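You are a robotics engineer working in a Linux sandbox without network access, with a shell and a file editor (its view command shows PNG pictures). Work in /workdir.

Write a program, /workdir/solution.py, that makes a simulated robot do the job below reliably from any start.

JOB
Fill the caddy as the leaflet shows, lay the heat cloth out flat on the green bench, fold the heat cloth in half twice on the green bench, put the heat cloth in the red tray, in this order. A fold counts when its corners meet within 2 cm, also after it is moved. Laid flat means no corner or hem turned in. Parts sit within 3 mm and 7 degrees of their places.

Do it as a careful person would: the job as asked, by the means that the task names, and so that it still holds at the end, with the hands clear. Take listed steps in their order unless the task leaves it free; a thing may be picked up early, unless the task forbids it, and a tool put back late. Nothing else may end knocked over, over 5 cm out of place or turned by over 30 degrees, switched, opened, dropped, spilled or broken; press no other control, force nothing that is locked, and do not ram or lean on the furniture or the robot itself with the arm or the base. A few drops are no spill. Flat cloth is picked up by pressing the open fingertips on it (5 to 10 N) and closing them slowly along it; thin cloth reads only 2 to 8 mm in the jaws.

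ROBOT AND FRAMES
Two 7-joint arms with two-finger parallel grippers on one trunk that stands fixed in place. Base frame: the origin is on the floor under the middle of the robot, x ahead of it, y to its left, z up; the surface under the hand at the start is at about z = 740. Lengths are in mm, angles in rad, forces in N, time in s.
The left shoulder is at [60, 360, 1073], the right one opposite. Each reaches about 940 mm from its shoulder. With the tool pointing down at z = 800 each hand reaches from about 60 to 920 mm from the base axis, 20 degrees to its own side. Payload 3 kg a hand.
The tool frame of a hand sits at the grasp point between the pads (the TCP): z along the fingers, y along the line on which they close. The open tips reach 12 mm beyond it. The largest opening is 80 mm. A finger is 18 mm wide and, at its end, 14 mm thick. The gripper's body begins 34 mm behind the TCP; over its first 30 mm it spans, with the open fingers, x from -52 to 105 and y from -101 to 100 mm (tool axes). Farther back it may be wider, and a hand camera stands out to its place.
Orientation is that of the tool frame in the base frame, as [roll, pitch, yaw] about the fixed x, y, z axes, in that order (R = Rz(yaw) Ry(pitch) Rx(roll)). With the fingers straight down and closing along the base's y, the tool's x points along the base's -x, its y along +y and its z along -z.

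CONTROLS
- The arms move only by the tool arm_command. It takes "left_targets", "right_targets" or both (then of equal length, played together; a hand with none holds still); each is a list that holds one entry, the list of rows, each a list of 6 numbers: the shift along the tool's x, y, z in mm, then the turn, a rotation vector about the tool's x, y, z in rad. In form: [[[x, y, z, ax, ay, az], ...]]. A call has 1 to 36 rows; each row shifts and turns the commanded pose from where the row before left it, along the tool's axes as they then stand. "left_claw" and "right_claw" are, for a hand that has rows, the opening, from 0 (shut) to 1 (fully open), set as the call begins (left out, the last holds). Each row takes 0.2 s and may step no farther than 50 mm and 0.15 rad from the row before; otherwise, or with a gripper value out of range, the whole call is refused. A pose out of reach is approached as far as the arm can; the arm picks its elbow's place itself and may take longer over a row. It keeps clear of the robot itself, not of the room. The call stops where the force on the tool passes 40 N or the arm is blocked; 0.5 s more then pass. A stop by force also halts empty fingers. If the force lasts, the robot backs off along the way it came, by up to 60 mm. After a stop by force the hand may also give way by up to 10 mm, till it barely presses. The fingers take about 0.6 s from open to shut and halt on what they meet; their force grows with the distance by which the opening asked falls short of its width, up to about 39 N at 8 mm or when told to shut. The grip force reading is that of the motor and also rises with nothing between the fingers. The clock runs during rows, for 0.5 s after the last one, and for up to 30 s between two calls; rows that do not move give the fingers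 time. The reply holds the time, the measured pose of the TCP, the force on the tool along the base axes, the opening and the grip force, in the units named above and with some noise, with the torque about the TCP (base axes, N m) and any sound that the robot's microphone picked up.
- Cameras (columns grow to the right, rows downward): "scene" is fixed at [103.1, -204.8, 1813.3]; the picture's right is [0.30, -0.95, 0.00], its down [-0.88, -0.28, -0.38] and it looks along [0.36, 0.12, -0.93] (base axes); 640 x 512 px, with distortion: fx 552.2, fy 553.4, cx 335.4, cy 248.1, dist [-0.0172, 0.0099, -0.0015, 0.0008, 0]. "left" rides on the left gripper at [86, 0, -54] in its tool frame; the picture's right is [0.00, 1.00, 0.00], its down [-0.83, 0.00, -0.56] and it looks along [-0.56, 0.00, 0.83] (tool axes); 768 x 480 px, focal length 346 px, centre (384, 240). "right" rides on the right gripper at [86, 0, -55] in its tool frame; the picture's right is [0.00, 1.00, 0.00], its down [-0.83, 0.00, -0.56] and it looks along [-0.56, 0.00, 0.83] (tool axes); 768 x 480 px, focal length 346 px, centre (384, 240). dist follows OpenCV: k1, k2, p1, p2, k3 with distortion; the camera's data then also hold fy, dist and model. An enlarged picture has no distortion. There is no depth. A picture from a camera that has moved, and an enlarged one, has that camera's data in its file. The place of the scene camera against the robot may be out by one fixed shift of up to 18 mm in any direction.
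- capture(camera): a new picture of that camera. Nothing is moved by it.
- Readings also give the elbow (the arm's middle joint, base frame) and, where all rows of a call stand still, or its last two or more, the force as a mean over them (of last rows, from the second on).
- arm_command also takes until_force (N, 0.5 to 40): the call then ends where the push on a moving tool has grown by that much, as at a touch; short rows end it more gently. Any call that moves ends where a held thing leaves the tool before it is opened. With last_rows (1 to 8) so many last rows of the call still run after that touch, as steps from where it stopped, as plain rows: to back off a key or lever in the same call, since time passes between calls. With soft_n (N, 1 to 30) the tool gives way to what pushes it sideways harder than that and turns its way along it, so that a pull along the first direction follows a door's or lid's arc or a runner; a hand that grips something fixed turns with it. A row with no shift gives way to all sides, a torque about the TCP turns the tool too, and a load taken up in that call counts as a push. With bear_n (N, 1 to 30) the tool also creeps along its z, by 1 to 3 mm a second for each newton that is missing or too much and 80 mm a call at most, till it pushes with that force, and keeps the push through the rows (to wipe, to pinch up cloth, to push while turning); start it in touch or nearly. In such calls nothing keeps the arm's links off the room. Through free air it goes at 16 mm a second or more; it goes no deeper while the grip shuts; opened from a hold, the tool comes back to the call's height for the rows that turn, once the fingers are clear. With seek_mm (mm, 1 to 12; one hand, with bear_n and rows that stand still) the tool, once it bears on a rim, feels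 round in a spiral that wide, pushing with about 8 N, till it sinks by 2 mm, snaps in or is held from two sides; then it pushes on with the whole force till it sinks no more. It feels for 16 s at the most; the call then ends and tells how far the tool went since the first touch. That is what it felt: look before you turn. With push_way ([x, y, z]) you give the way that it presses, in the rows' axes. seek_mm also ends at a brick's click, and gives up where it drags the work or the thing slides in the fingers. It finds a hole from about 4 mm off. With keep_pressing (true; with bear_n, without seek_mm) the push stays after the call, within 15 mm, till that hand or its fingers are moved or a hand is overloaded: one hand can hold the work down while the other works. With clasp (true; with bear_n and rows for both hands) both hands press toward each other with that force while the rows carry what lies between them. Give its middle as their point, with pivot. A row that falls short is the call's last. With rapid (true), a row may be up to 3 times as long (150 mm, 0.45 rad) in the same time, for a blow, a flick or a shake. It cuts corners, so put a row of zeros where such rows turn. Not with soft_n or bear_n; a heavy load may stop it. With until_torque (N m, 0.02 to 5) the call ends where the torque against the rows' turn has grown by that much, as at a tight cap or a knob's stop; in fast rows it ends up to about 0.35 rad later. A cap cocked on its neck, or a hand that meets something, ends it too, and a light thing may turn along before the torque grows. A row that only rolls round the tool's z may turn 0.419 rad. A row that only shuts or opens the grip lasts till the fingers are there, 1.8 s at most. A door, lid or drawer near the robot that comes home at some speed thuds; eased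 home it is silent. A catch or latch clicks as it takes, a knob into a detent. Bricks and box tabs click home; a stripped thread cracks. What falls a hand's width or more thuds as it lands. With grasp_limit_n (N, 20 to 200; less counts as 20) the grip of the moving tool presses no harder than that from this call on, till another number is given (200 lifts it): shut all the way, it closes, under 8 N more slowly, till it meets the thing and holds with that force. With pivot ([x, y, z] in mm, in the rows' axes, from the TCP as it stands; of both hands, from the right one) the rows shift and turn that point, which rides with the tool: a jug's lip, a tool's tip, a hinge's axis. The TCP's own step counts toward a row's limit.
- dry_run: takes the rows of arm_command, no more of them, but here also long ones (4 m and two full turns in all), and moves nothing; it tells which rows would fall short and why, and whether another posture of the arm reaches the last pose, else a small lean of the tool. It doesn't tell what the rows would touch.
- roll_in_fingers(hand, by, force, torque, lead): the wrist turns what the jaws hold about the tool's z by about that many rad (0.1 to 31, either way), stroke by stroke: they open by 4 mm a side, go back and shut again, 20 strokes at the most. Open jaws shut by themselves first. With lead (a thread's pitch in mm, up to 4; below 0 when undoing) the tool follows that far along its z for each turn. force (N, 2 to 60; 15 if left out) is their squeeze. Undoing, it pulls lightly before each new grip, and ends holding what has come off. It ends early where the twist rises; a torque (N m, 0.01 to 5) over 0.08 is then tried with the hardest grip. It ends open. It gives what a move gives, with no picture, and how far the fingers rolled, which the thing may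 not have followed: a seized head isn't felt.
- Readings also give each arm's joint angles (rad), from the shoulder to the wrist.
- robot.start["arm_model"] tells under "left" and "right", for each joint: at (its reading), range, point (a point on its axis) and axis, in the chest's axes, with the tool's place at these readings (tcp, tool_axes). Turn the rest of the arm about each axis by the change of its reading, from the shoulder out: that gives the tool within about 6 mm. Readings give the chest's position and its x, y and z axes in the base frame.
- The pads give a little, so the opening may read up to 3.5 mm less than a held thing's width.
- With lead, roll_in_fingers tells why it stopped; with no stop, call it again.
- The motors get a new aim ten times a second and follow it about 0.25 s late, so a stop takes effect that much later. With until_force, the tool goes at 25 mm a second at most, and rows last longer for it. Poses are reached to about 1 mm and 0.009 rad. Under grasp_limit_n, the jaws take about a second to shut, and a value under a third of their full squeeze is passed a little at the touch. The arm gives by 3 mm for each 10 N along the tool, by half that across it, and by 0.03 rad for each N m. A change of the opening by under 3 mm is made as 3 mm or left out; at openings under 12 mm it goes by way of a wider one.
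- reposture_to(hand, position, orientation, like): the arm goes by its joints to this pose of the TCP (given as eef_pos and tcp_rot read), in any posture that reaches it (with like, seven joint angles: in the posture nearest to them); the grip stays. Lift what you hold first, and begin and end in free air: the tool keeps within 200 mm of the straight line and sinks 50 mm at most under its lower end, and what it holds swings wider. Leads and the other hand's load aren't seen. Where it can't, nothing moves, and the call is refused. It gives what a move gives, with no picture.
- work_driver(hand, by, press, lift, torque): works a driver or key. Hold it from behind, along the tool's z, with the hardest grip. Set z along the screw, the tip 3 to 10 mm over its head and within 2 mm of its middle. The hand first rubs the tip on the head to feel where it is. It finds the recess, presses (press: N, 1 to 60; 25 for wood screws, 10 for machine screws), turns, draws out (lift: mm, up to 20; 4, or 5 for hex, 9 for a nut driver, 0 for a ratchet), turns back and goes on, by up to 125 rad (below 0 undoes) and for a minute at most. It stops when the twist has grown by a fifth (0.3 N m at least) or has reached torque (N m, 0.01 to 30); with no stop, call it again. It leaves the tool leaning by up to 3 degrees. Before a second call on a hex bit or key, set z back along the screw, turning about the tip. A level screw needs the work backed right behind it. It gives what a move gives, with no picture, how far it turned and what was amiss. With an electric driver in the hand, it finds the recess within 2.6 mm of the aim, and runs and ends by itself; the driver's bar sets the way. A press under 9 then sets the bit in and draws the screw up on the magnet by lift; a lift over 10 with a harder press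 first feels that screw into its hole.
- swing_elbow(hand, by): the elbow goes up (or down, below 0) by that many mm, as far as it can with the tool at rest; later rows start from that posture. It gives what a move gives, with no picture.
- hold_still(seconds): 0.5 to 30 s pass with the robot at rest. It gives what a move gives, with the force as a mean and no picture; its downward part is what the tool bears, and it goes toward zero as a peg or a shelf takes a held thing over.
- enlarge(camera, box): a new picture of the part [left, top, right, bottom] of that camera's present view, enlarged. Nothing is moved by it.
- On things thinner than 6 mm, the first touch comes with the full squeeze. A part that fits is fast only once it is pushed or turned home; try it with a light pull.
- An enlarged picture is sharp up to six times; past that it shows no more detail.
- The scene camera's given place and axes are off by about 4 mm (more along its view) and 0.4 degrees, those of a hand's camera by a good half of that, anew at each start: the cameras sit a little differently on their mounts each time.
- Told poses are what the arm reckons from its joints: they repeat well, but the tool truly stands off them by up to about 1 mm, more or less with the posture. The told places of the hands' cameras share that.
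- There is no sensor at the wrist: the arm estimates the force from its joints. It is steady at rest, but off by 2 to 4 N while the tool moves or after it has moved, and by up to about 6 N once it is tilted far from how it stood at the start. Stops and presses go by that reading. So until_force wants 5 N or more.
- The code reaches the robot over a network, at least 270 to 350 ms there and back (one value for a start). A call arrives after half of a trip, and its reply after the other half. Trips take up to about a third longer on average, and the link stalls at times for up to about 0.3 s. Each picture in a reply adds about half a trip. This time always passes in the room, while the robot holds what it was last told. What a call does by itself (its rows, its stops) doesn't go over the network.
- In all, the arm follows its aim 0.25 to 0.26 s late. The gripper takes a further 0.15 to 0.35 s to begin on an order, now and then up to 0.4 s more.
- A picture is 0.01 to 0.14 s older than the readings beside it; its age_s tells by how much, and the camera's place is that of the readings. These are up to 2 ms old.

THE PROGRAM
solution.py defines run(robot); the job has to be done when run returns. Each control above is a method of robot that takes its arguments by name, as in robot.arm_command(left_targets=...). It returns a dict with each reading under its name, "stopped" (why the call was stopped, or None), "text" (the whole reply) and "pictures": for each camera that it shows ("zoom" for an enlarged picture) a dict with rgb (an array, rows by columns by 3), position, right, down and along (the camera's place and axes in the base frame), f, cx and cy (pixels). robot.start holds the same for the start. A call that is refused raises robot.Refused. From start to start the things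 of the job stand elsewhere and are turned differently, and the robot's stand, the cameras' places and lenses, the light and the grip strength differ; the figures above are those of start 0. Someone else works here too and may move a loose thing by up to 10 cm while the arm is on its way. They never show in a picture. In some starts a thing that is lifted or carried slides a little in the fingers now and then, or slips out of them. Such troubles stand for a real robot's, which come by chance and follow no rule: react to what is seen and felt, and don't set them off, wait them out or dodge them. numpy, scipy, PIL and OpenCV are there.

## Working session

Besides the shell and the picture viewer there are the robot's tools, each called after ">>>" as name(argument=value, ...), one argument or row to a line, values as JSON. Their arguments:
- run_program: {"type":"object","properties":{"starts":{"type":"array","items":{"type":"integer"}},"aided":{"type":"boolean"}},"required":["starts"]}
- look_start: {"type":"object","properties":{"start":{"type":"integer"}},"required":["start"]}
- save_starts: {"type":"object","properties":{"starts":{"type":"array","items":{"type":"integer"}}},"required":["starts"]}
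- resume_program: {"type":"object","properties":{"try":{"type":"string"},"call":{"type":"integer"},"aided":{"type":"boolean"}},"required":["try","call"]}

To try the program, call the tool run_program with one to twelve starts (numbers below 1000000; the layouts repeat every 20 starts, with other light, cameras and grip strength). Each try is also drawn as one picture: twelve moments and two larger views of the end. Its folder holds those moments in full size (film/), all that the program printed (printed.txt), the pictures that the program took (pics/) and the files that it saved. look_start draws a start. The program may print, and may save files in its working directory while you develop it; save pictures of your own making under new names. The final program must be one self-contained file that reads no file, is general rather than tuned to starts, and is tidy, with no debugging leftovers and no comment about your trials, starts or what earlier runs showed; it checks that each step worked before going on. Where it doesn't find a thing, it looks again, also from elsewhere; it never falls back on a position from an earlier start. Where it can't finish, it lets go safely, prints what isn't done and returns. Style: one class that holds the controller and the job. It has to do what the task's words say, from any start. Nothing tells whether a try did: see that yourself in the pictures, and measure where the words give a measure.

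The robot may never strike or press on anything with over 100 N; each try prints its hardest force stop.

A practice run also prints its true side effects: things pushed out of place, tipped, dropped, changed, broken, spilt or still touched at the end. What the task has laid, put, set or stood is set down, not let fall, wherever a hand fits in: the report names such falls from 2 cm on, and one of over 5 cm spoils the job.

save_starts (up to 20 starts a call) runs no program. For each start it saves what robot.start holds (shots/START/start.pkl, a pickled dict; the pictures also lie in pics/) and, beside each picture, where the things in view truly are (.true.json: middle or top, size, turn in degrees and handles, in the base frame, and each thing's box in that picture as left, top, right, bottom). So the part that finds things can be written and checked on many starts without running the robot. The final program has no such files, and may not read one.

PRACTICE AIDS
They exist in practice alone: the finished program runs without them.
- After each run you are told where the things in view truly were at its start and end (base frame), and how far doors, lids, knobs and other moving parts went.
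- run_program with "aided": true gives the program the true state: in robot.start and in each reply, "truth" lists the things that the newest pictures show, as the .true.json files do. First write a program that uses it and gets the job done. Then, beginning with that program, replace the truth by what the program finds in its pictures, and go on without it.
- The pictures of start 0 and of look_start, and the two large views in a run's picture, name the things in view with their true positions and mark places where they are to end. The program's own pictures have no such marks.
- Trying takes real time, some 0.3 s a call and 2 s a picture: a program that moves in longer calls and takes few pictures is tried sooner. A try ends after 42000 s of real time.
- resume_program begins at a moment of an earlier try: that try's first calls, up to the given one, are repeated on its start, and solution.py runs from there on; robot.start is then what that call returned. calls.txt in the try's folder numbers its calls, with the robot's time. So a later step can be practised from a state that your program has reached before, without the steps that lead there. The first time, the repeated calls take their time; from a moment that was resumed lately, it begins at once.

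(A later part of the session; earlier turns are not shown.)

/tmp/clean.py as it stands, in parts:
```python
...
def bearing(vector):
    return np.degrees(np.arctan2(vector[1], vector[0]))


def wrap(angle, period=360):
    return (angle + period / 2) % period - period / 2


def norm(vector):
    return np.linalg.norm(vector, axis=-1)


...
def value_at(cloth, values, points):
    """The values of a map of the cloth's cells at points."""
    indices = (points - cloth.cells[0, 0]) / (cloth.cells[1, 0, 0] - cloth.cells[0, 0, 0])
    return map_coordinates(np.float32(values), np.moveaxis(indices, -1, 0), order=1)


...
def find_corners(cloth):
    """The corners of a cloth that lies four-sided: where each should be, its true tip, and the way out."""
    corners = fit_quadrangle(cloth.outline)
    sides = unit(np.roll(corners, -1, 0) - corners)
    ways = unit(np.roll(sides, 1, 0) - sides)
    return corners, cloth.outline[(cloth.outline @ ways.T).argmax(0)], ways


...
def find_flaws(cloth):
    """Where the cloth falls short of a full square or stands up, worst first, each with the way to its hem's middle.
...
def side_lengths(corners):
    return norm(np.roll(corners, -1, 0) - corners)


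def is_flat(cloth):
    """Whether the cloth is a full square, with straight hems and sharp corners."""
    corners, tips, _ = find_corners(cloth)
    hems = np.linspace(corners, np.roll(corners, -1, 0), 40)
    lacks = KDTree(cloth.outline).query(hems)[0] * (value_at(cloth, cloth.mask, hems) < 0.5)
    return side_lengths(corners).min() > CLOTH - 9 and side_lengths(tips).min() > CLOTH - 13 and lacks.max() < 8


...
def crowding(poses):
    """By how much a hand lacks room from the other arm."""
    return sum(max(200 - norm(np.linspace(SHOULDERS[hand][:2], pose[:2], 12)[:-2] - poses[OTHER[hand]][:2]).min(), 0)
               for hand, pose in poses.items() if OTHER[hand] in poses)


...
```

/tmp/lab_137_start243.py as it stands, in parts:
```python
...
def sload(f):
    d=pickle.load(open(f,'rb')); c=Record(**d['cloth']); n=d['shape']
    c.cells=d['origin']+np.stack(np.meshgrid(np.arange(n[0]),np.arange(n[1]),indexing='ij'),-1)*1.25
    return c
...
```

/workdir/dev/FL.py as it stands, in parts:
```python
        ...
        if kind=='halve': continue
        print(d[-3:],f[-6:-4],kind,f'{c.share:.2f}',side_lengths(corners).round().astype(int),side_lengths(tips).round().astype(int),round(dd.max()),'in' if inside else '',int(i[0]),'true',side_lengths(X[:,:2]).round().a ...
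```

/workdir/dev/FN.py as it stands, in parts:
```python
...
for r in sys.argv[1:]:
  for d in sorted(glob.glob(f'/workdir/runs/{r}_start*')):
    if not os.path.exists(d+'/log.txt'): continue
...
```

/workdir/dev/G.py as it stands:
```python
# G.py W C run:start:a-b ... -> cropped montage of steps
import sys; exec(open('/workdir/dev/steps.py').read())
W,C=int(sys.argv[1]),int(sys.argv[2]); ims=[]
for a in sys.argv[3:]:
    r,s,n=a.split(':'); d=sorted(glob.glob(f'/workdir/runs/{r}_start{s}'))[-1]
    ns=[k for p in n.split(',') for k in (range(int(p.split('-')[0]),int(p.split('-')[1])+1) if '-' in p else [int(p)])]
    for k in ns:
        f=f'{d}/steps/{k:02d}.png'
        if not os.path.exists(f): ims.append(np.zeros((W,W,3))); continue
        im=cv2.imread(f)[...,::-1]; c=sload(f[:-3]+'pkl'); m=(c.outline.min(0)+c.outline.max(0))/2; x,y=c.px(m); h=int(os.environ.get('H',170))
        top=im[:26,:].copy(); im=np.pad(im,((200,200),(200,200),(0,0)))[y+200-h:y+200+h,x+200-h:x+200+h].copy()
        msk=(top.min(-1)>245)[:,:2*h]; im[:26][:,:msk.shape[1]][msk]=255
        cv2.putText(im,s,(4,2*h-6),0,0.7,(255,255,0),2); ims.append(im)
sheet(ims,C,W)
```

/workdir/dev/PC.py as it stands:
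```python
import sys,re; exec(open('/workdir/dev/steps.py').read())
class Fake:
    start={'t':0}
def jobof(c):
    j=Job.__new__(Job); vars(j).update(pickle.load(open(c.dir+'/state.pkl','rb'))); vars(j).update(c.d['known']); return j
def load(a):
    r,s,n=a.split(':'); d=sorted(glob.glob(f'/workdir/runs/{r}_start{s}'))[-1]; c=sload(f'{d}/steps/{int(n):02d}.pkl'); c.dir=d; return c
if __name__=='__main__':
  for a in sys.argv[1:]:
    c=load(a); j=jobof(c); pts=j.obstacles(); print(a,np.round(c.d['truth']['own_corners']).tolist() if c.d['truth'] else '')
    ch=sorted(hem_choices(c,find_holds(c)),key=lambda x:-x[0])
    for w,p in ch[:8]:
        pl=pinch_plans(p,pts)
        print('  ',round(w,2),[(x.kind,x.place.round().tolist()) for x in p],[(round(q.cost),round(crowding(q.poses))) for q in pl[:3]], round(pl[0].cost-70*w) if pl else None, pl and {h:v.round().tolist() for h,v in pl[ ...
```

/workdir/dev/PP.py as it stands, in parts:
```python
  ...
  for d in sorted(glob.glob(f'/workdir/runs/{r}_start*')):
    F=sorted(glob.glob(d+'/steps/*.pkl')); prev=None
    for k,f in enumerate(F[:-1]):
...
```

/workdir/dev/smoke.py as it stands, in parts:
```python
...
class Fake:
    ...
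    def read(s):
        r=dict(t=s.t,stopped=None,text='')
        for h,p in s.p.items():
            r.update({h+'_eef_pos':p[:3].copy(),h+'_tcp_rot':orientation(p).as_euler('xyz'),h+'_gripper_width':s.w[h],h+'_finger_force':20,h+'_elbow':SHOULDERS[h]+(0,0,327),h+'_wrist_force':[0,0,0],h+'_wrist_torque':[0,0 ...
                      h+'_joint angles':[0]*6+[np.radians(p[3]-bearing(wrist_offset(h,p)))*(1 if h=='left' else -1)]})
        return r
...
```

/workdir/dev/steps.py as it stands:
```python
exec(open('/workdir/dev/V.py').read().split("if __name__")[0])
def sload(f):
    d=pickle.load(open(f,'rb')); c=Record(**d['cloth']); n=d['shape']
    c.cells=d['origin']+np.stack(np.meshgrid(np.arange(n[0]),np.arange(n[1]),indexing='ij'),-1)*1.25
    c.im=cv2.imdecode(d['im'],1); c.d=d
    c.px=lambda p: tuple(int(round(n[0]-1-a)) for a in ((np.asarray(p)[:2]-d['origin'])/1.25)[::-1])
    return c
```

```bash
cd /workdir && cat > dev/IF.py <<'E'
import sys; src=open('/workdir/dev/PC.py').read(); exec(src.split("if __name__=='__main__'")[0])
for a in sys.argv[1:]:
    c=load(a); corners,tips,_=find_corners(c); hems=np.linspace(corners,np.roll(corners,-1,0),40)
    lacks=KDTree(c.outline).query(hems)[0]*(value_at(c,c.mask,hems)<0.5); T=np.array(c.d['truth']['own_corners'])
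    print(a,side_lengths(corners).round(),side_lengths(tips).round(),lacks.max().round(1),'true',side_lengths(T[:,:2]).round(),T[:,2],{k:v for k,v in c.d['truth'].items() if 'open' in k})
E
python dev/IF.py 166:490:{3,4,5,6,7,8}; grep -h " move " runs/163_start*/log.txt | grep -v "left the tool" | cut -c1-420
```

```text
166:490:3 [328. 335. 337. 337.] [327. 333. 332. 321.] 13.9 true [325. 333. 324. 321.] [748. 745. 741. 753.] {'lies_open': 0.99}
166:490:4 [328. 335. 337. 337.] [328. 333. 334. 320.] 13.3 true [326. 335. 324. 321.] [748. 743. 741. 753.] {'lies_open': 0.99}
166:490:5 [335. 337. 332. 333.] [332. 328. 333. 326.] 8.0 true [328. 321. 332. 326.] [748. 758. 746. 741.] {'lies_open': 0.99}
166:490:6 [335. 334. 332. 338.] [333. 326. 331. 326.] 7.9 true [329. 320. 332. 328.] [741. 758. 746. 741.] {'lies_open': 0.99}
166:490:7 [335. 337. 332. 337.] [333. 333. 332. 326.] 7.9 true [328. 328. 332. 328.] [741. 756. 746. 741.] {'lies_open': 0.99}
166:490:8 [334. 337. 332. 337.] [332. 336. 331. 328.] 8.0 true [329. 330. 332. 328.] [741. 753. 746. 741.] {'lies_open': 0.99}
[612] move ('ELBOW', [('left', ([ 317.,  173., 1148.]), ([ 636., -140.,  756., -160.,   16.,    0.]))])
[1961] move ('ELBOW', [('left', ([ 245.,   99., 1137.]), ([ 635., -191.,  769.,   -0.,  -24.,   -0.]))])
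[1997] move ('ELBOW', [('left', ([ 270.,  116., 1127.]), ([ 635., -201.,  768., -182.,   16.,    2.]))])
[653] move ('ELBOW', [('left', ([ 330.,  192., 1148.]), ([ 692.,  -73.,  754., -177.,    8.,    0.]))])
[780] move ('ELBOW', [('right', ([ 197.,  -70., 1136.]), ([ 671., -151.,  779.,   39.,  -23.,    0.]))])
[550] move ('ELBOW', [('left', ([ 308.,  153., 1123.]), ([ 660., -177.,  768., -178.,   24.,   -2.]))])
[1811] move (['left hand out of reach, approached as far as the arm can: row 7 (row 7: the arm would meet the other arm; short by 3.0 mm and 0.0 rad)'], [('left', ([398.,  62., 759., -12.,  -1.,   0.]), ([389.,  88., 753., -12.,   0.,   0.]))])
[1814] move (['left hand out of reach, approached as far as the arm can: row 6 (row 6: the arm would meet the other arm; short by 14.0 mm and 0.0 rad)'], [('left', ([398.,  61., 868., -12.,  -1.,   0.]), ([398.,  61., 900., -12.,  -1.,   0.])), ('right', ([612.,  14., 880., 168.,   0.,  -0.]), ([612.,  15., 900., 168.,   0.,  -0.]))])
[1855] move (['left hand out of reach, approached as far as the arm can: row 8 (row 8: the arm would meet the other arm; short by 3.0 mm and 0.0 rad)'], [('left', ([395.,  69., 759., -10.,  -0.,  -0.]), ([390.,  93., 753., -10.,   0.,   0.]))])
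[1859] move (['left hand out of reach, approached as far as the arm can: row 6 (row 6: the arm would meet the other arm; short by 18.0 mm and 0.0 rad)'], [('left', ([395.,  68., 864., -10.,  -0.,  -1.]), ([395.,  68., 900., -10.,  -0.,  -1.])), ('right', ([613.,  29., 880., 170.,   0.,   0.]), ([613.,  29., 900., 170.,   0.,  -0.]))])
[1895] move ('ELBOW', [('left', ([ 305.,  148., 1114.]), ([ 665., -191.,  768., -180.,   32.,   -2.]))])
[733] move ('ELBOW', [('right', ([ 298., -149., 1147.]), ([ 653., -217.,  759.,  -25.,   22.,   -0.]))])
[637] move ('ELBOW', [('right', ([ 255., -109., 1149.]), ([ 599., -209.,  760.,  -25.,   22.,   -0.]))])
[897] move ('ELBOW', [('left', ([ 301.,  148., 1131.]), ([ 703., -126.,  768.,    5.,  -24.,   -0.]))])
[934] move (['left hand out of reach, approached as far as the arm can: row 12 (row 12: the arm would meet the other arm; short by 5.0 mm and 0.017 rad)'], [('right', ([ 694., -116.,  961.,   18.,   -0.,    2.]), ([ 694., -115.,  880.,   18.,    0.,    2.])), ('left', ([444., -50., 960.,  12.,   0.,  -2.]), ([445., -56., 880.,  13.,   0.,  -2.]))])
[936] move (['left hand out of reach, approached as far as the arm can: row 1 (row 1: the arm would meet the other arm; short by 30.0 mm and 0.0 rad)'], [('left', ([444., -51., 970.,  12.,   0.,  -2.]), ([ 400.,  330., 1080.,  -40.,    0.,    0.]))])
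[937] move (['left hand out of reach, approached as far as the arm can: row 1 (row 1: the arm would meet the other arm; short by 38.0 mm and 0.0 rad)'], [('left', ([444., -51., 970.,  12.,   0.,  -2.]), ([ 444.,  -51., 1120.,   12.,    0.,   -2.]))])
[954] move (['left hand out of reach, approached as far as the arm can: row 12 (row 12: the arm would meet the other arm; short by 8.0 mm and 0.017 rad)'], [('right', ([ 682., -118.,  961.,   19.,    0.,    2.]), ([ 681., -119.,  880.,   20.,    0.,    2.])), ('left', ([444., -50., 964.,  12.,   0.,  -2.]), ([445., -56., 880.,  13.,   0.,  -2.]))])
[955] move (['left hand out of reach, approached as far as the arm can: row 1 (row 1: the arm would meet the other arm; short by 35.0 mm and 0.0 rad)'], [('left', ([444., -50., 965.,  12.,   0.,  -2.]), ([ 400.,  330., 1080.,  -40.,    0.,    0.]))])
[956] move (['left hand out of reach, approached as far as the arm can: row 1 (row 1: the arm would meet the other arm; short by 39.0 mm and 0.0 rad)'], [('left', ([444., -50., 965.,  12.,   0.,  -2.]), ([ 444.,  -50., 1120.,   12.,    0.,   -2.]))])
[978] move ('ELBOW', [('left', ([ 335.,  197., 1141.]), ([ 706.,  -90.,  776., -192.,    8.,    2.]))])
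[1493] move ('ELBOW', [('left', ([ 318.,  169., 1131.]), ([ 706., -124.,  769.,    5.,  -24.,    0.]))])
[1538] move ('ELBOW', [('left', ([ 321.,  178., 1145.]), ([ 656., -127.,  766., -154.,    8.,    2.]))])
[713] move (['stopped in row 7 (right hand): the force on the tool passed its limit at 47 N (the readings are from after the stop); the commanded pose is now the measured one'], [('left', ([373., -41., 754., -80.,  -0.,   0.]), ([373., -40., 751., -80.,   0.,   0.])), ('right', ([ 423., -323.,  754.,  100.,    0.,   -0.]), ([ 423., -323.,  751.,  100.,    0.,    0.]))])
[934] move (['left hand out of reach, approached as far as the arm can: row 11 (row 11: the arm is stretched; short by 5.0 mm and 0.0 rad)'], [('left', ([ 471., -188., 1138.,    6.,   34.,    0.]), ([ 494., -212., 1137.,    6.,   34.,    0.]))])
[1540] move ('ELBOW', [('left', ([ 265.,  116., 1143.]), ([ 664., -129.,  766., -166.,   16.,    0.]))])
[1915] move (['left hand out of reach, approached as far as the arm can: row 11 (row 11: the arm is stretched; short by 11.0 mm and 0.0 rad)'], [('left', ([ 503., -156., 1138.,    6.,   34.,   -0.]), ([ 558., -207., 1138.,    6.,   34.,   -0.]))])
[773] move ('ELBOW', [('right', ([ 365., -269., 1148.]), ([679., -72., 757.,  -2.,  22.,   0.]))])
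[639] move ('ELBOW', [('left', ([ 311.,  163., 1142.]), ([ 675., -137.,  766., -183.,   16.,    0.]))])
[1048] move (['left hand out of reach, approached as far as the arm can: row 6 (row 6: the arm would meet the other arm; short by 12.0 mm and 0.0 rad)'], [('left', ([448.,  11., 851., -70.,  32.,   0.]), ([529.,  32., 768., -70.,  32.,   0.])), ('right', ([ 558., -265.,  844.,  110.,    0.,   -0.]), ([ 628., -240.,  765.,  110.,    0.,    0.]))])
[1050] move ('ELBOW', [('left', ([ 381.,  328., 1127.]), ([530.,  32., 769., -70.,  32.,  -0.]))])
[1080] move ('ELBOW', [('left', ([ 380.,  325., 1131.]), ([549.,  39., 771., -70.,  32.,   0.]))])
[1223] move ('ELBOW', [('left', ([ 285.,  126., 1113.]), ([ 635., -213.,  771., -172.,   32.,   -2.]))])
[505] move ('ELBOW', [('left', ([ 319.,  175., 1146.]), ([ 685.,  -89.,  756., -181.,    8.,    0.]))])
```

```bash
cd /workdir && head -8 dev/V.py | cut -c1-200; sed -i "s#^class Fake:#exec(''.join(open(f).read() for f in sorted(glob.glob('/workdir/src/[4-7]*.py'))))\nclass Fake:#" dev/PC.py; python dev/PC.py 166:481:2 166:482:4 166:482:8 166:487:1 | cut -c1-260; sed -n 1,200p src/40_control.py
```

```text
import sys,glob,pickle,time,os
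sys.path.insert(0,'/workdir/dev')
for _f in sorted(glob.glob('/workdir/src/[123]*.py')): exec(open(_f).read())
np.set_printoptions(precision=2,suppress=True,linewidth=200)
def rundir(r): return sorted(glob.glob(f'/workdir/runs/{r}'))[-1] if glob.glob(f'/workdir/runs/{r}') else sorted(glob.glob(f'/workdir/runs/{r}*'))[-1]
def vload(r,n):
    d=pickle.load(open(f'{rundir(r)}/views/{n:03d}.pkl','rb')); p,A=d['told']
    v=make_view(dict(rgb=cv2.imdecode(d['png'],1),position=p,right=A[:,0],down=A[:,1],along=A[:,2],f=d['focal'],cx=d['centre'][0]+.5,cy=d['centre'][1]+.5),(d['pose'][:3],orientation(d['pose'])),d['wid
166:481:2 [[467.0, 154.0, 741.0], [342.0, -112.0, 741.0], [657.0, -163.0, 741.0], [652.0, 94.0, 741.0]]
   3.23 [('corner', [367.0, -102.0]), ('corner', [636.0, -145.0])] [(43, 65), (57, 65), (57, 65)] -184 {'left': [367.0, -103.0, 753.0, -8.0, 0.0, 2.0], 'right': [636.0, -146.0, 753.0, 170.0, 0.0, -2.0]}
   2.85 [('hem', [362.0, -61.0]), ('corner', [636.0, -145.0])] [(21, 24), (35, 24)] -179 {'left': [361.0, -61.0, 753.0, -96.0, 0.0, 2.0], 'right': [636.0, -146.0, 753.0, 170.0, 0.0, -2.0]}
   2.85 [('hem', [360.0, -75.0]), ('corner', [636.0, -145.0])] [(27, 36), (42, 36)] -172 {'left': [359.0, -74.0, 753.0, -97.0, 0.0, 2.0], 'right': [636.0, -146.0, 753.0, 170.0, 0.0, -2.0]}
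   2.85 [('hem', [358.0, -88.0]), ('corner', [636.0, -145.0])] [(33, 48), (48, 48)] -166 {'left': [357.0, -88.0, 753.0, -95.0, 0.0, 2.0], 'right': [636.0, -146.0, 753.0, 170.0, 0.0, -2.0]}
   2.83 [('corner', [367.0, -102.0]), ('hem', [651.0, -131.0])] [(28, 36), (42, 36), (59, 69)] -171 {'right': [367.0, -103.0, 753.0, -8.0, 0.0, 2.0], 'left': [652.0, -128.0, 755.0, -100.0, -16.0, -2.0]}
   2.83 [('corner', [367.0, -102.0]), ('hem', [652.0, -118.0])] [(22, 30), (36, 30), (63, 75)] -176 {'right': [367.0, -103.0, 753.0, -8.0, 0.0, 2.0], 'left': [653.0, -116.0, 754.0, -97.0, -8.0, -2.0]}
   2.74 [('corner', [367.0, -102.0]), ('hem', [649.0, -142.0])] [(56, 63), (71, 63)] -136 {'left': [367.0, -103.0, 753.0, -8.0, 0.0, 2.0], 'right': [649.0, -142.0, 753.0, 71.0, 0.0, 2.0]}
   2.65 [('hem', [365.0, -103.0]), ('corner', [636.0, -145.0])] [(42, 65), (57, 65), (57, 65)] -143 {'left': [365.0, -103.0, 753.0, -13.0, 0.0, 2.0], 'right': [636.0, -146.0, 753.0, 170.0, 0.0, -2.0]}
166:482:4 [[491.0, 179.0, 743.0], [393.0, -122.0, 741.0], [712.0, -163.0, 753.0], [704.0, 100.0, 741.0]]
   2.97 [('corner', [421.0, -113.0]), ('corner', [689.0, -154.0])] [(49, 78), (64, 78), (64, 78)] -159 {'left': [421.0, -114.0, 753.0, -1.0, 0.0, 2.0], 'right': [689.0, -154.0, 753.0, 174.0, 0.0, -2.0]}
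   2.74 [('hem', [409.0, -78.0]), ('corner', [689.0, -154.0])] [(29, 40), (43, 40)] -163 {'left': [409.0, -78.0, 753.0, -90.0, 0.0, 2.0], 'right': [689.0, -154.0, 753.0, 174.0, 0.0, -2.0]}
   2.72 [('hem', [410.0, -92.0]), ('corner', [689.0, -154.0])] [(36, 54), (51, 54)] -155 {'left': [410.0, -92.0, 753.0, -90.0, 0.0, 2.0], 'right': [689.0, -154.0, 753.0, 174.0, 0.0, -2.0]}
   2.69 [('hem', [408.0, -105.0]), ('corner', [689.0, -154.0])] [(43, 65), (57, 65)] -146 {'left': [407.0, -105.0, 753.0, -87.0, 0.0, 2.0], 'right': [689.0, -154.0, 753.0, 174.0, 0.0, -2.0]}
   2.68 [('corner', [421.0, -113.0]), ('hem', [701.0, -145.0])] [(65, 81), (80, 81)] -122 {'left': [421.0, -114.0, 753.0, -1.0, 0.0, 2.0], 'right': [702.0, -145.0, 753.0, 79.0, 0.0, 2.0]}
   2.68 [('corner', [421.0, -113.0]), ('hem', [704.0, -132.0])] [(69, 88), (84, 88)] -118 {'left': [421.0, -114.0, 753.0, -1.0, 0.0, 2.0], 'right': [704.0, -132.0, 753.0, 80.0, 0.0, 2.0]}
   2.68 [('corner', [421.0, -113.0]), ('hem', [706.0, -118.0])] [(73, 95), (88, 95)] -114 {'left': [421.0, -114.0, 753.0, -1.0, 0.0, 2.0], 'right': [706.0, -118.0, 753.0, 81.0, 0.0, 2.0]}
   2.59 [('corner', [702.0, -140.0]), ('corner', [728.0, 88.0])] [(0, 0), (23, 0)] -181 {'right': [703.0, -140.0, 753.0, 80.0, 0.0, 2.0], 'left': [728.0, 88.0, 753.0, -83.0, 0.0, -2.0]}
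166:482:8 [[677.0, 217.0, 741.0], [431.0, 109.0, 762.0], [408.0, -150.0, 749.0], [723.0, -103.0, 752.0]]
   2.85 [('corner', [428.0, -134.0]), ('hem', [715.0, -67.0])] [(7, 0), (22, 0)] -192 {'right': [428.0, -134.0, 753.0, 8.0, 0.0, 2.0], 'left': [715.0, -64.0, 755.0, -82.0, -16.0, -2.0]}
   2.85 [('hem', [435.0, 163.0]), ('corner', [417.0, -125.0])] [(0, 0), (15, 0), (19, 0)] -199 {'left': [434.0, 163.0, 753.0, -126.0, 0.0, 2.0], 'right': [416.0, -125.0, 753.0, 97.0, 0.0, -2.0]}
   2.84 [('hem', [701.0, -100.0]), ('corner', [668.0, 192.0])] [(15, 0), (30, 0)] -184 {'right': [701.0, -101.0, 753.0, 10.0, 0.0, 2.0], 'left': [669.0, 186.0, 756.0, -79.0, 32.0, -2.0]}
   2.84 [('hem', [688.0, -101.0]), ('corner', [668.0, 192.0])] [(15, 0), (29, 0)] -183 {'right': [688.0, -102.0, 753.0, 7.0, 0.0, 2.0], 'left': [669.0, 186.0, 756.0, -79.0, 32.0, -2.0]}
   2.83 [('corner', [428.0, -134.0]), ('hem', [718.0, -79.0])] [(9, 0), (24, 0)] -189 {'right': [428.0, -134.0, 753.0, 8.0, 0.0, 2.0], 'left': [719.0, -74.0, 756.0, -87.0, -24.0, -2.0]}
   2.74 [('hem', [428.0, 151.0]), ('corner', [417.0, -125.0])] [(0, 0), (15, 0), (19, 0)] -192 {'left': [427.0, 151.0, 753.0, -124.0, 0.0, 2.0], 'right': [416.0, -125.0, 753.0, 97.0, 0.0, -2.0]}
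   2.74 [('corner', [656.0, 200.0]), ('hem', [398.0, 105.0])] [] None []
   2.68 [('corner', [656.0, 200.0]), ('hem', [391.0, 96.0])] [] None []
166:487:1 [[503.0, -34.0, 741.0], [423.0, -134.0, 741.0], [492.0, -257.0, 741.0], [569.0, -38.0, 741.0]]
   2.15 [('hem', [441.0, -56.0]), ('corner', [502.0, -229.0])] [(2, 2), (17, 2), (24, 0)] -148 {'left': [441.0, -56.0, 753.0, -152.0, 0.0, 2.0], 'right': [501.0, -229.0, 753.0, 97.0, 0.0, -2.0]}
   2.15 [('hem', [453.0, -51.0]), ('corner', [502.0, -229.0])] [(1, 0), (16, 0), (24, 0)] -149 {'left': [453.0, -51.0, 753.0, -158.0, 0.0, 2.0], 'right': [501.0, -229.0, 753.0, 97.0, 0.0, -2.0]}
   2.13 [('corner', [514.0, -239.0]), ('hem', [568.0, -57.0])] [(10, 0), (24, 0), (24, 0)] -139 {'right': [509.0, -240.0, 756.0, 4.0, -24.0, 2.0], 'left': [565.0, -55.0, 755.0, -30.0, -16.0, -2.0]}
   2.13 [('corner', [514.0, -239.0]), ('corner', [574.0, -79.0])] [(0, 0), (14, 0)] -149 {'right': [514.0, -239.0, 753.0, 4.0, 0.0, 2.0], 'left': [575.0, -79.0, 753.0, -95.0, 0.0, -2.0]}
   2.12 [('corner', [514.0, -239.0]), ('hem', [558.0, -52.0])] [(28, 0), (43, 0)] -120 {'right': [508.0, -240.0, 756.0, 184.0, 32.0, -2.0], 'left': [563.0, -54.0, 756.0, -20.0, 24.0, -2.0]}
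   2.1 [('hem', [428.0, -74.0]), ('corner', [502.0, -229.0])] [(13, 22), (30, 19)] -134 {'left': [427.0, -74.0, 753.0, -93.0, 0.0, 2.0], 'right': [501.0, -229.0, 753.0, 97.0, 0.0, -2.0]}
   2.09 [('corner', [514.0, -239.0]), ('hem', [575.0, -76.0])] [(0, 0), (14, 0)] -146 {'right': [514.0, -239.0, 753.0, 4.0, 0.0, 2.0], 'left': [575.0, -76.0, 753.0, -96.0, 0.0, -2.0]}
   2.09 [('corner', [432.0, -78.0]), ('corner', [502.0, -229.0])] [(15, 25), (30, 24), (32, 22)] -132 {'left': [432.0, -78.0, 753.0, -70.0, 0.0, 2.0], 'right': [501.0, -229.0, 753.0, 97.0, 0.0, -2.0]}


# ---------------------------------------------------------------- the job

PATIENCE = 6000.0  # time after which the cloth is not spread anew


class Unfinished(Exception):
    """A step of the job could not be done."""


class Job:
    """The controller of both arms, and the job that it does with them."""

    def __init__(self, robot):
        self.robot = robot
        self.readings = robot.hold_still(seconds=0.5)
        self.cameras = {hand: self.camera_on(hand) for hand in SHOULDERS}
        self.parking = {'left': tool_pose((400, 330), 1080, -40), 'right': tool_pose((400, -350), 1080, 20)}
        self.bench = self.leaflet = self.tray = self.tray_home = self.caddy = self.covered = self.square = None
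        self.held = None   # the part that was last taken
        self.loose = []    # parts that stand on the bench
        self.seated = []   # parts that stand in the caddy
        self.failures = []  # poses of parts, and of the tool, at which a part could not be taken
        self.avoided = []  # places at which a pinch caught no cloth, or did no good
        self.released = []  # places at which the cloth was last let go
        self.bias = 45.0   # the diagonal along which the cloth is drawn, as an angle from the work square's

    # ------------------------------------------------------------ moving

    def pose(self, hand):
        """The tool's pose, with its yaw counted on through the turns that the wrist has made."""
        turn = Rotation.from_euler('xyz', self.readings[hand + '_tcp_rot']) * DOWN.inv()
        pose = np.r_[self.readings[hand + '_eef_pos'], turn.as_euler('ZYX', degrees=True)]
        twist = np.degrees(self.readings[hand + '_joint angles'][6]) * (1 if hand == 'left' else -1)
        rough = bearing(wrist_offset(hand, pose)) + twist
        pose[3] = rough + wrap(pose[3] - rough)
        return pose

    def poses(self):
        return {hand: self.pose(hand) for hand in SHOULDERS}

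    def width(self, hand):
        return self.readings[hand + '_gripper_width']

    def force(self, hand):
        return np.array(self.readings[hand + '_wrist_force'])

    def steps(self, paths, step):
        """The hands' common way through their paths, as poses by row and hand. All end together."""
        ways = [np.vstack([self.pose(hand), path]) for hand, path in paths.items()]
        corners = np.stack([np.pad(way, ((max(map(len, ways)) - len(way), 0), (0, 0)), 'edge') for way in ways], 1)
        poses = [corners[0]]
        for start, end in zip(corners, corners[1:]):
            tenths = np.array([rows_between(leg) for leg in np.linspace(start, end, 11, axis=1)])
            count = max(norm(end[:, :3] - start[:, :3]).max() / step, 10 * norm(tenths[..., 3:]).max() / 0.14, 0.5)
            poses.extend(np.linspace(start, end, int(np.ceil(count)) + 1)[1:])
        return np.array(poses)

    def move(self, paths, step=48.0, opening=None, rest=0, **options):
        """Lead each hand through its pose or list of poses. False if stopped or left short."""
        poses = self.steps(paths, step)
        poses = np.concatenate([poses] + [poses[-1:]] * rest)
        for first in range(0, len(poses) - 1, 36):
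            command = dict(options)
            for index, hand in enumerate(paths):
                command[hand + '_targets'] = [rows_between(poses[first:first + 37, index])]
                if opening is not None:
                    command[hand + '_claw'] = (opening[hand] if isinstance(opening, dict) else opening) / 80
            self.readings = self.robot.arm_command(**command)
            goals = poses[first:first + 37][-1]
            missed = max(norm(self.pose(hand)[:3] - goal[:3]) for hand, goal in zip(paths, goals))
            if self.readings['stopped'] or missed > 12:
                return False
        return True

    def grip(self, hands, opening, rows=1, **options):
        """Set the opening of hands that stand still, or with None keep it."""
        for hand in hands:
            options[hand + '_targets'] = [[[0.0] * 6] * rows]
            if opening is not None:
                options[hand + '_claw'] = opening / 80
        self.readings = self.robot.arm_command(**options)

    def can_follow(self, paths):
        """Whether the arms can go along these paths from where they are."""
        poses = self.steps(paths, 48.0)
        poses = poses[np.unique(np.linspace(0, len(poses) - 1, 37).astype(int))]
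        rows = {hand + '_targets': [rows_between(poses[:, index])] for index, hand in enumerate(paths)}
        try:
            return 'every row is in reach' in self.robot.dry_run(**rows)['text']
        except self.robot.Refused:
            return False

    def way(self, hand, start, goal, height):
        """Poses that lead up to a height at least, across within reach, and down to a goal."""
        def slow_climb(pose, top):  # among the things on the bench the rows are short
            return [raised(pose, level) for level in np.arange(pose[2] + 22, min(top - 10, 930), 22)]

        ends = raised([start, goal], 0)
        ends[:, 2] = np.maximum([start[2], goal[2]], height)
        count = 2 + int(max(norm(ends[1, :3] - ends[0, :3]) / 44, np.abs(ends[1, 3:] - ends[0, 3:]).sum() / 7.8))
        level = within_reach(hand, np.linspace(*ends, count))
        if self.leaflet is not None and height < LEAFLET_TOP + 40:
            if clearance(level, 60, leaflet_points(self.leaflet)).min() < 15:
                return self.way(hand, start, goal, height + 30)
        return np.vstack(slow_climb(start, ends[0, 2]) + [level] + slow_climb(goal, ends[1, 2])[::-1] + [goal])

    def travel(self, hand, goal, height, opening=None):
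        """Go to a pose over the top of things, and come to rest there."""
        return self.move({hand: self.way(hand, self.pose(hand), goal, height)}, opening=opening, rest=1)

    def reach(self, hand, goal, height, opening=None):
        """Travel with an empty hand. Where the arm is wound up or jams, give it its usual posture, then the other arm too."""
        for jammed in ([hand] * (self.winding(hand) > 1.5), [hand], [OTHER[hand], hand]):
            for arm in jammed:
                self.reset_posture(arm)
            if self.travel(hand, goal, height, opening):
                return
        raise Unfinished(f'the {hand} hand cannot get to {np.round(goal[:3])}')

    def winding(self, hand):
        """How far the upper arm is twisted. Much of that swings the elbow out when the arm is drawn in."""
        return abs(self.readings[hand + '_joint angles'][2])

    def reset_posture(self, hand, *over):
        """Take a hand up and, by the joints, ahead of its shoulder and then high over poses, with the elbow on top."""
        self.move({hand: within_reach(hand, raised([self.pose(hand)], max(self.pose(hand)[2], 1120)))})
        for goal in within_reach(hand, raised([tool_pose(SHOULDERS[hand] + (400, 0, 0), 0), *over], 1120)):
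            turn, yaw = np.radians([bearing(wrist_offset(hand, goal)), goal[3]]) * (1 if hand == 'left' else -1)
            with suppress(self.robot.Refused):
                self.readings = self.robot.reposture_to(
                    hand=hand, position=goal[:3].tolist(), orientation=orientation(goal).as_euler('xyz').tolist(),
                    like=[-float(turn), 0.0, 0.0, 2.2, 0.0, 1.0, float(yaw - turn)])

    def unwind(self, hand):
        """Give an arm that is wound up its usual posture, and bring the hand back. False if it did not get there."""
        pose = self.pose(hand)
        if self.winding(hand) < 1.2:
            return True
        self.reset_posture(hand, pose)
        return self.travel(hand, pose, 960)

    # ------------------------------------------------------------ looking

    def tool(self, hand):
        return self.pose(hand)[:3], orientation(self.pose(hand))

    def camera_on(self, hand):
        """How a hand's camera sits on its tool."""
        view = make_view(self.robot.capture(camera=hand)['pictures'][hand], self.tool(hand), self.width(hand))
        tcp, turn = self.tool(hand)
        return Record(offset=turn.inv().apply(view.position - tcp), axes=turn.inv().as_matrix() @ view.axes,
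                      focal=view.focal, centre=view.centre, size=np.array(view.rgb.shape[1::-1]),
                      error=np.zeros(6), cast=None)

    def look(self, hand, target=None, half=0.0):
        """A view of a hand's camera: all of it, or enlarged to a half width around a target."""
        camera, (tcp, turn) = self.cameras[hand], self.tool(hand)
        if target is None:
            picture = self.robot.capture(camera=hand)['pictures'][hand]
        else:
            local = (turn.inv().apply(target - tcp) - camera.offset) @ camera.axes
            size = np.minimum(camera.size * half * camera.focal / local[2] / camera.size[1], camera.size / 2)
            middle = np.clip(camera.centre + camera.focal * local[:2] / local[2], size, camera.size - size)
            frame = np.r_[middle - size, middle + size].round().astype(int).tolist()
            picture = self.robot.enlarge(camera=hand, box=frame)['pictures']['zoom']
        view = make_view(picture, (tcp, turn), self.width(hand))
        view.cast = camera.cast
        mount(view, camera.error)
        return view

    def look_from(self, place, height, pitch=34.0, yaw=0.0, target=None, half=0.0, hand='left'):
        """A view with a hand's camera at a place; a pitch of 34 makes it look straight down."""
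        if not self.has_cloth(OTHER[hand]):
            self.park(OTHER[hand])
        pose = pose_with(self.cameras[hand].offset, at(place, height), tool_pose(place, 0, yaw, pitch))
        self.reach(hand, within_reach(hand, pose[None])[0], min(pose[2], 1060), opening=80)
        return self.look(hand, target, half)

    def park(self, hand):
        """Take a hand out of the way; first straight away from the other one, if that is near."""
        pose, away = self.pose(hand), self.pose(hand)[:3] - self.pose(OTHER[hand])[:3]
        if norm(pose[:3] - self.parking[hand][:3]) > 20:
            if norm(away) < 230:
                aside = pose + np.r_[unit(away[:2]) * 100, 0, 0.4 * (OUTWARD[hand] - pose[3]), 0, 0]
                self.travel(hand, raised(aside, max(pose[2], 930)), 930)
            self.reach(hand, self.parking[hand], 1000, opening=80)
            if self.winding(hand) > 0.6:
                self.reset_posture(hand)
                self.reach(hand, self.parking[hand], 1000)

    def things(self, but=None):
        """Points on each thing that rises high above the bench."""
        return ([caddy_points(self.caddy), leaflet_points(self.leaflet)]
                + [part_points(part.name, part.pose) for part in self.loose if part is not but]
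                + [part_points(part.name, self.hole_pose(part.hole), HOLE_FLOOR) for part in self.seated])

    def obstacles(self, but=None):
        return np.vstack(self.things(but) + [tray_points(self.tray), wall_points(self.bench)])
```

```bash
cd /workdir && grep -E "can_follow|reset_post" runs/166_start*/log.txt | cut -c1-80 | head -20; cat > dev/K2.py <<'E'
import sys; src=open('/workdir/dev/PC.py').read(); exec(src.split("if __name__=='__main__'")[0])
for r in sys.argv[1:]:
  for d in sorted(glob.glob(f'/workdir/runs/{r}_start*')):
    fs=sorted(glob.glob(d+'/steps/*.pkl')); cs=[sload(f) for f in fs]
    for i,(c,n) in enumerate(zip(cs,cs[1:])):
        p=c.d['plan']
        if p is None or len(p.poses)<2 or any(q.kind not in('hem','corner') for q in p.pinches.values()) or c.share<0.6: continue
        L,R=p.pinches['left'],p.pinches['right']; line=bearing(R.place-L.place)
        fl=find_flaws(n); f0=find_flaws(c)
        T=np.array(c.d['truth']['own_corners'])[:,:2] if c.d['truth'] else None
        print(d[-12:].replace('_start',':')+f':{i+1}',f'{c.share:.2f}',L.kind[0]+R.kind[0],'dev',round(wrap(L.along-line,180)),round(wrap(R.along-line,180)),'ang',round(wrap(line+90)),'cr',round(crowding(p.poses)),'toC',T is not None and [round(norm(T-q.place).min()) for q in(L,R)],'lack',round(max([f.lack for f in f0],default=0)),'->',f'{n.share:.2f}',round(max([f.lack for f in fl],default=0)),'h',round(max([f.height for f in fl],default=0)),'F'*bool(is_flat(n)))
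E
python dev/K2.py 163 166
```

```text
runs/166_start480/log.txt:[337] reset_posture 
runs/166_start480/log.txt:[470] can_follow no
runs/166_start481/log.txt:[221] reset_posture 
runs/166_start481/log.txt:[410] reset_posture 
runs/166_start481/log.txt:[609] can_follow no
runs/166_start481/log.txt:[716] reset_posture 
runs/166_start481/log.txt:[1019] reset_posture 
runs/166_start483/log.txt:[346] reset_posture 
runs/166_start483/log.txt:[667] reset_posture 
runs/166_start483/log.txt:[831] reset_posture 
runs/166_start484/log.txt:[278] reset_posture 
runs/166_start484/log.txt:[826] reset_posture 
runs/166_start484/log.txt:[970] reset_posture 
runs/166_start485/log.txt:[461] can_follow no
runs/166_start485/log.txt:[461] can_follow no
runs/166_start485/log.txt:[461] can_follow no
runs/166_start485/log.txt:[461] can_follow no
runs/166_start485/log.txt:[461] can_follow no
runs/166_start485/log.txt:[461] can_follow no
runs/166_start485/log.txt:[694] can_follow no
163:460:2 0.99 cc dev -1 -3 ang 19 cr 0 toC [28, 24] lack 55 -> 1.04 0 h 0 F
163:460:11 0.97 cc dev 3 -7 ang 22 cr 0 toC [28, 29] lack 15 -> 1.04 6 h 9 F
163:460:18 0.60 ch dev 14 -60 ang -14 cr 0 toC [16, 89] lack 101 -> 0.83 70 h 17 
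163:460:19 0.83 cc dev 1 1 ang 38 cr 0 toC [23, 26] lack 70 -> 1.03 0 h 0 F
163:460:24 0.95 cc dev 3 -4 ang 17 cr 0 toC [26, 27] lack 23 -> 0.38 138 h 33 
163:463:2 0.92 cc dev 3 -4 ang -91 cr 19 toC [28, 28] lack 59 -> 1.03 0 h 0 F
163:463:17 0.67 cc dev -16 9 ang -36 cr 0 toC [20, 28] lack 129 -> 0.99 32 h 24 
163:463:24 0.99 cc dev -1 3 ang -89 cr 11 toC [31, 26] lack 19 -> 1.01 22 h 19 
163:464:2 1.01 cc dev -1 0 ang 5 cr 0 toC [30, 29] lack 3 -> 1.04 0 h 0 F
163:466:14 0.99 cc dev 0 2 ang -11 cr 0 toC [28, 26] lack 58 -> 1.03 0 h 0 F
163:466:24 0.96 cc dev 0 0 ang -7 cr 0 toC [28, 25] lack 63 -> 0.96 67 h 14 
163:466:25 0.96 cc dev 2 -1 ang -7 cr 0 toC [29, 15] lack 67 -> 1.01 19 h 7 
163:467:4 0.95 ch dev -9 81 ang 9 cr 0 toC [30, 43] lack 22 -> 0.98 16 h 17 
163:467:16 0.92 cc dev 2 10 ang -10 cr 0 toC [27, 26] lack 50 -> 1.03 7 h 11 F
163:467:23 0.99 cc dev 7 2 ang 11 cr 0 toC [28, 24] lack 14 -> 1.05 0 h 0 F
163:469:2 1.02 cc dev -5 -1 ang 1 cr 0 toC [31, 29] lack 0 -> 1.04 0 h 0 F
163:470:2 0.91 cc dev -8 2 ang -1 cr 0 toC [29, 29] lack 61 -> 1.02 6 h 13 F
163:472:3 0.83 ch dev -20 85 ang 5 cr 0 toC [30, 41] lack 41 -> 0.99 16 h 15 
163:472:5 1.00 cc dev 6 2 ang 83 cr 13 toC [29, 32] lack 13 -> 1.03 1 h 9 
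163:472:7 1.03 cc dev -3 5 ang 5 cr 0 toC [27, 25] lack 2 -> 0.79 72 h 17 
163:472:8 0.79 hc dev 84 -14 ang 19 cr 0 toC [39, 28] lack 72 -> 0.95 34 h 19 
163:472:12 1.02 cc dev 6 0 ang -5 cr 0 toC [25, 29] lack 10 -> 1.02 13 h 15 
163:473:2 1.00 cc dev -1 2 ang 17 cr 0 toC [28, 31] lack 12 -> 1.04 4 h 19 F
163:473:15 0.92 cc dev -7 6 ang -75 cr 0 toC [24, 30] lack 37 -> 1.04 11 h 13 
163:473:16 1.04 hc dev 90 -4 ang 23 cr 0 toC [24, 28] lack 11 -> 1.03 10 h 8 
163:473:17 1.03 hc dev -78 11 ang 13 cr 0 toC [40, 32] lack 10 -> 0.92 59 h 33 
163:473:23 0.99 cc dev -7 4 ang 2 cr 0 toC [26, 27] lack 85 -> 1.03 18 h 21 
163:478:2 0.93 cc dev -7 5 ang 0 cr 0 toC [30, 27] lack 52 -> 1.04 5 h 9 F
166:480:2 0.89 cc dev -4 15 ang 24 cr 0 toC [30, 23] lack 52 -> 1.04 0 h 0 F
166:481:2 0.82 hc dev -79 7 ang 73 cr 24 toC [55, 28] lack 45 -> 0.94 59 h 12 
166:482:3 0.87 cc dev -40 7 ang -12 cr 0 toC [28, 29] lack 51 -> 0.87 46 h 12 
166:482:4 0.87 hc dev -75 9 ang 75 cr 40 toC [47, 25] lack 46 -> 1.00 58 h 15 
166:482:8 0.97 hc dev 85 -5 ang -77 cr 0 toC [37, 26] lack 51 -> 0.92 44 h 15 
166:483:2 0.85 cc dev -14 6 ang -2 cr 0 toC [31, 28] lack 70 -> 1.03 0 h 0 F
166:484:2 1.01 cc dev 0 1 ang -1 cr 0 toC [29, 29] lack 21 -> 1.04 23 h 17 
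166:485:2 0.85 hc dev 1 1 ang -5 cr 0 toC [60, 27] lack 49 -> 0.77 92 h 29 
166:485:3 0.77 cc dev -25 9 ang -7 cr 0 toC [28, 24] lack 92 -> 1.03 5 h 14 
166:487:3 0.61 ch dev -18 68 ang 39 cr 0 toC [28, 43] lack 102 -> 0.94 37 h 17 
166:487:4 0.94 hc dev 48 -1 ang 0 cr 0 toC [9, 26] lack 37 -> 1.02 20 h 11 
166:488:2 0.95 cc dev -4 4 ang -1 cr 0 toC [29, 26] lack 42 -> 1.04 9 h 14 
166:490:2 0.99 cc dev -3 -1 ang 9 cr 0 toC [29, 27] lack 57 -> 1.03 1 h 11 
166:490:4 1.03 cc dev 1 -4 ang 8 cr 0 toC [27, 25] lack 1 -> 1.03 8 h 21 
166:491:2 0.99 cc dev -2 5 ang 1 cr 0 toC [29, 30] lack 28 -> 1.01 5 h 13 
166:491:3 1.01 cc dev -9 -5 ang 3 cr 0 toC [26, 23] lack 5 -> 1.03 0 h 0 F
```

```bash
cd /workdir && cat > dev/IF2.py <<'E'
import sys; src=open('/workdir/dev/PC.py').read(); exec(src.split("if __name__=='__main__'")[0])
out=[]
for r in sys.argv[1:]:
  for d in sorted(glob.glob(f'/workdir/runs/{r}_start*')):
    for i,f in enumerate(sorted(glob.glob(d+'/steps/*.pkl'))):
        c=sload(f)
        if c.share<0.95 or not c.d['truth'] or is_flat(c): continue
        fl=find_flaws(c); lack=max([x.lack for x in fl],default=0)
        if lack>=13: continue
        corners,tips,_=find_corners(c); hems=np.linspace(corners,np.roll(corners,-1,0),40)
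        lacks=KDTree(c.outline).query(hems)[0]*(value_at(c,c.mask,hems)<0.5); T=np.array(c.d['truth']['own_corners'])
        p=c.d['plan']; k=p and list(p.pinches.values())[0].kind
        a=d[-12:].replace('_start',':')+f':{i+1}'
        print(a,k,round(side_lengths(corners).min()),round(side_lengths(tips).min()),lacks.max().round(1),np.unravel_index(lacks.argmax(),lacks.shape)[0],'lack',round(lack),'h',round(max([x.height for x in fl],default=0)),'true',side_lengths(T[:,:2]).round().min(),(T[:,2]-741).astype(int),c.d['truth']['lies_open'])
E
python dev/IF2.py 158 162 163 166; H=160 python dev/G.py 600 3 166:490:3,5,8
```

```text
158:349:2 corner 326 309 10.9 0 lack 11 h 13 true 304.0 [ 0  0 10  0] 0.97
158:350:3 corner 326 321 13.0 0 lack 13 h 10 true 320.0 [ 0  0  0 12] 0.98
158:350:4 corner 331 320 11.7 0 lack 12 h 2 true 324.0 [ 0  0  0 11] 1.0
158:350:5 corner 331 321 11.3 0 lack 11 h 2 true 318.0 [ 0  0  0 11] 0.99
158:350:6 rub 327 312 11.0 0 lack 11 h 15 true 309.0 [10 19  6  0] 0.97
158:359:5 rub 329 320 12.9 0 lack 13 h 17 true 319.0 [ 9 19  0 13] 0.99
158:363:6 rub 333 320 12.8 0 lack 13 h 17 true 324.0 [ 0 18  0 13] 1.0
158:363:7 rub 334 322 12.9 0 lack 13 h 13 true 324.0 [ 0 15  0 13] 1.0
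158:363:8 rub 335 322 12.9 0 lack 13 h 12 true 324.0 [ 0 10  0 13] 1.0
162:433:2 corner 319 317 7.3 0 lack 12 h 17 true 309.0 [ 0  0 15  0] 0.97
162:447:2 corner 329 322 8.7 0 lack 9 h 11 true 322.0 [ 0  0  0 11] 0.99
162:447:3 rub 328 320 11.0 0 lack 11 h 9 true 321.0 [ 4  0  0 11] 1.0
162:447:4 corner 333 325 9.2 0 lack 9 h 5 true 324.0 [ 4  0  0 12] 0.99
162:447:6 rub 326 311 11.2 0 lack 11 h 2 true 308.0 [ 1 19  6  0] 0.98
162:453:2 corner 316 308 7.9 0 lack 13 h 15 true 291.0 [0 0 7 0] 0.96
163:461:3 rub 330 324 9.0 0 lack 9 h 11 true 324.0 [0 0 0 2] 0.99
163:464:2 corner 326 316 5.3 0 lack 3 h 14 true 312.0 [ 0  0 11  3] 0.98
163:467:6 rub 321 312 8.2 0 lack 12 h 10 true 314.0 [ 0  0  0 10] 0.96
163:469:2 corner 329 315 7.1 0 lack 0 h 0 true 315.0 [0 0 3 0] 0.98
163:472:5 corner 311 308 12.3 0 lack 13 h 5 true 313.0 [0 0 0 5] 0.97
163:472:6 rub 332 322 8.1 0 lack 1 h 9 true 325.0 [0 0 0 2] 1.0
163:472:7 corner 331 324 8.2 0 lack 2 h 9 true 325.0 [0 0 0 2] 1.0
163:472:12 corner 327 316 10.4 0 lack 10 h 15 true 314.0 [6 0 0 9] 0.98
163:472:13 rub 328 319 12.6 0 lack 13 h 15 true 319.0 [16  0  8  1] 0.99
163:472:14 rub 327 327 12.5 0 lack 12 h 15 true 326.0 [9 0 8 1] 1.0
163:472:15 rub 327 327 12.8 0 lack 13 h 7 true 327.0 [7 0 8 1] 1.0
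163:473:2 corner 320 311 6.1 0 lack 12 h 23 true 302.0 [ 0  0 14  0] 0.97
163:473:16 corner 334 322 10.5 0 lack 11 h 13 true 325.0 [ 0  0 11  0] 1.0
163:473:17 hem 333 324 9.7 0 lack 10 h 8 true 326.0 [0 0 0 0] 1.0
166:485:4 rub 330 324 10.7 4 lack 5 h 14 true 324.0 [8 2 7 1] 0.99
166:488:3 rub 332 326 9.0 0 lack 9 h 14 true 326.0 [ 0  0  0 13] 1.0
166:490:3 rub 328 321 13.9 0 lack 1 h 11 true 321.0 [ 7  4  0 12] 0.99
166:490:4 corner 328 320 13.3 0 lack 1 h 9 true 321.0 [ 7  2  0 12] 0.99
166:490:5 rub 332 326 8.0 0 lack 8 h 21 true 321.0 [ 7 17  5  0] 0.99
166:490:8 corner 332 328 8.0 0 lack 0 h 12 true 328.0 [ 0 12  5  0] 0.99
166:491:3 corner 329 319 8.7 0 lack 5 h 13 true 314.0 [ 0  0 12  4] 0.98
```

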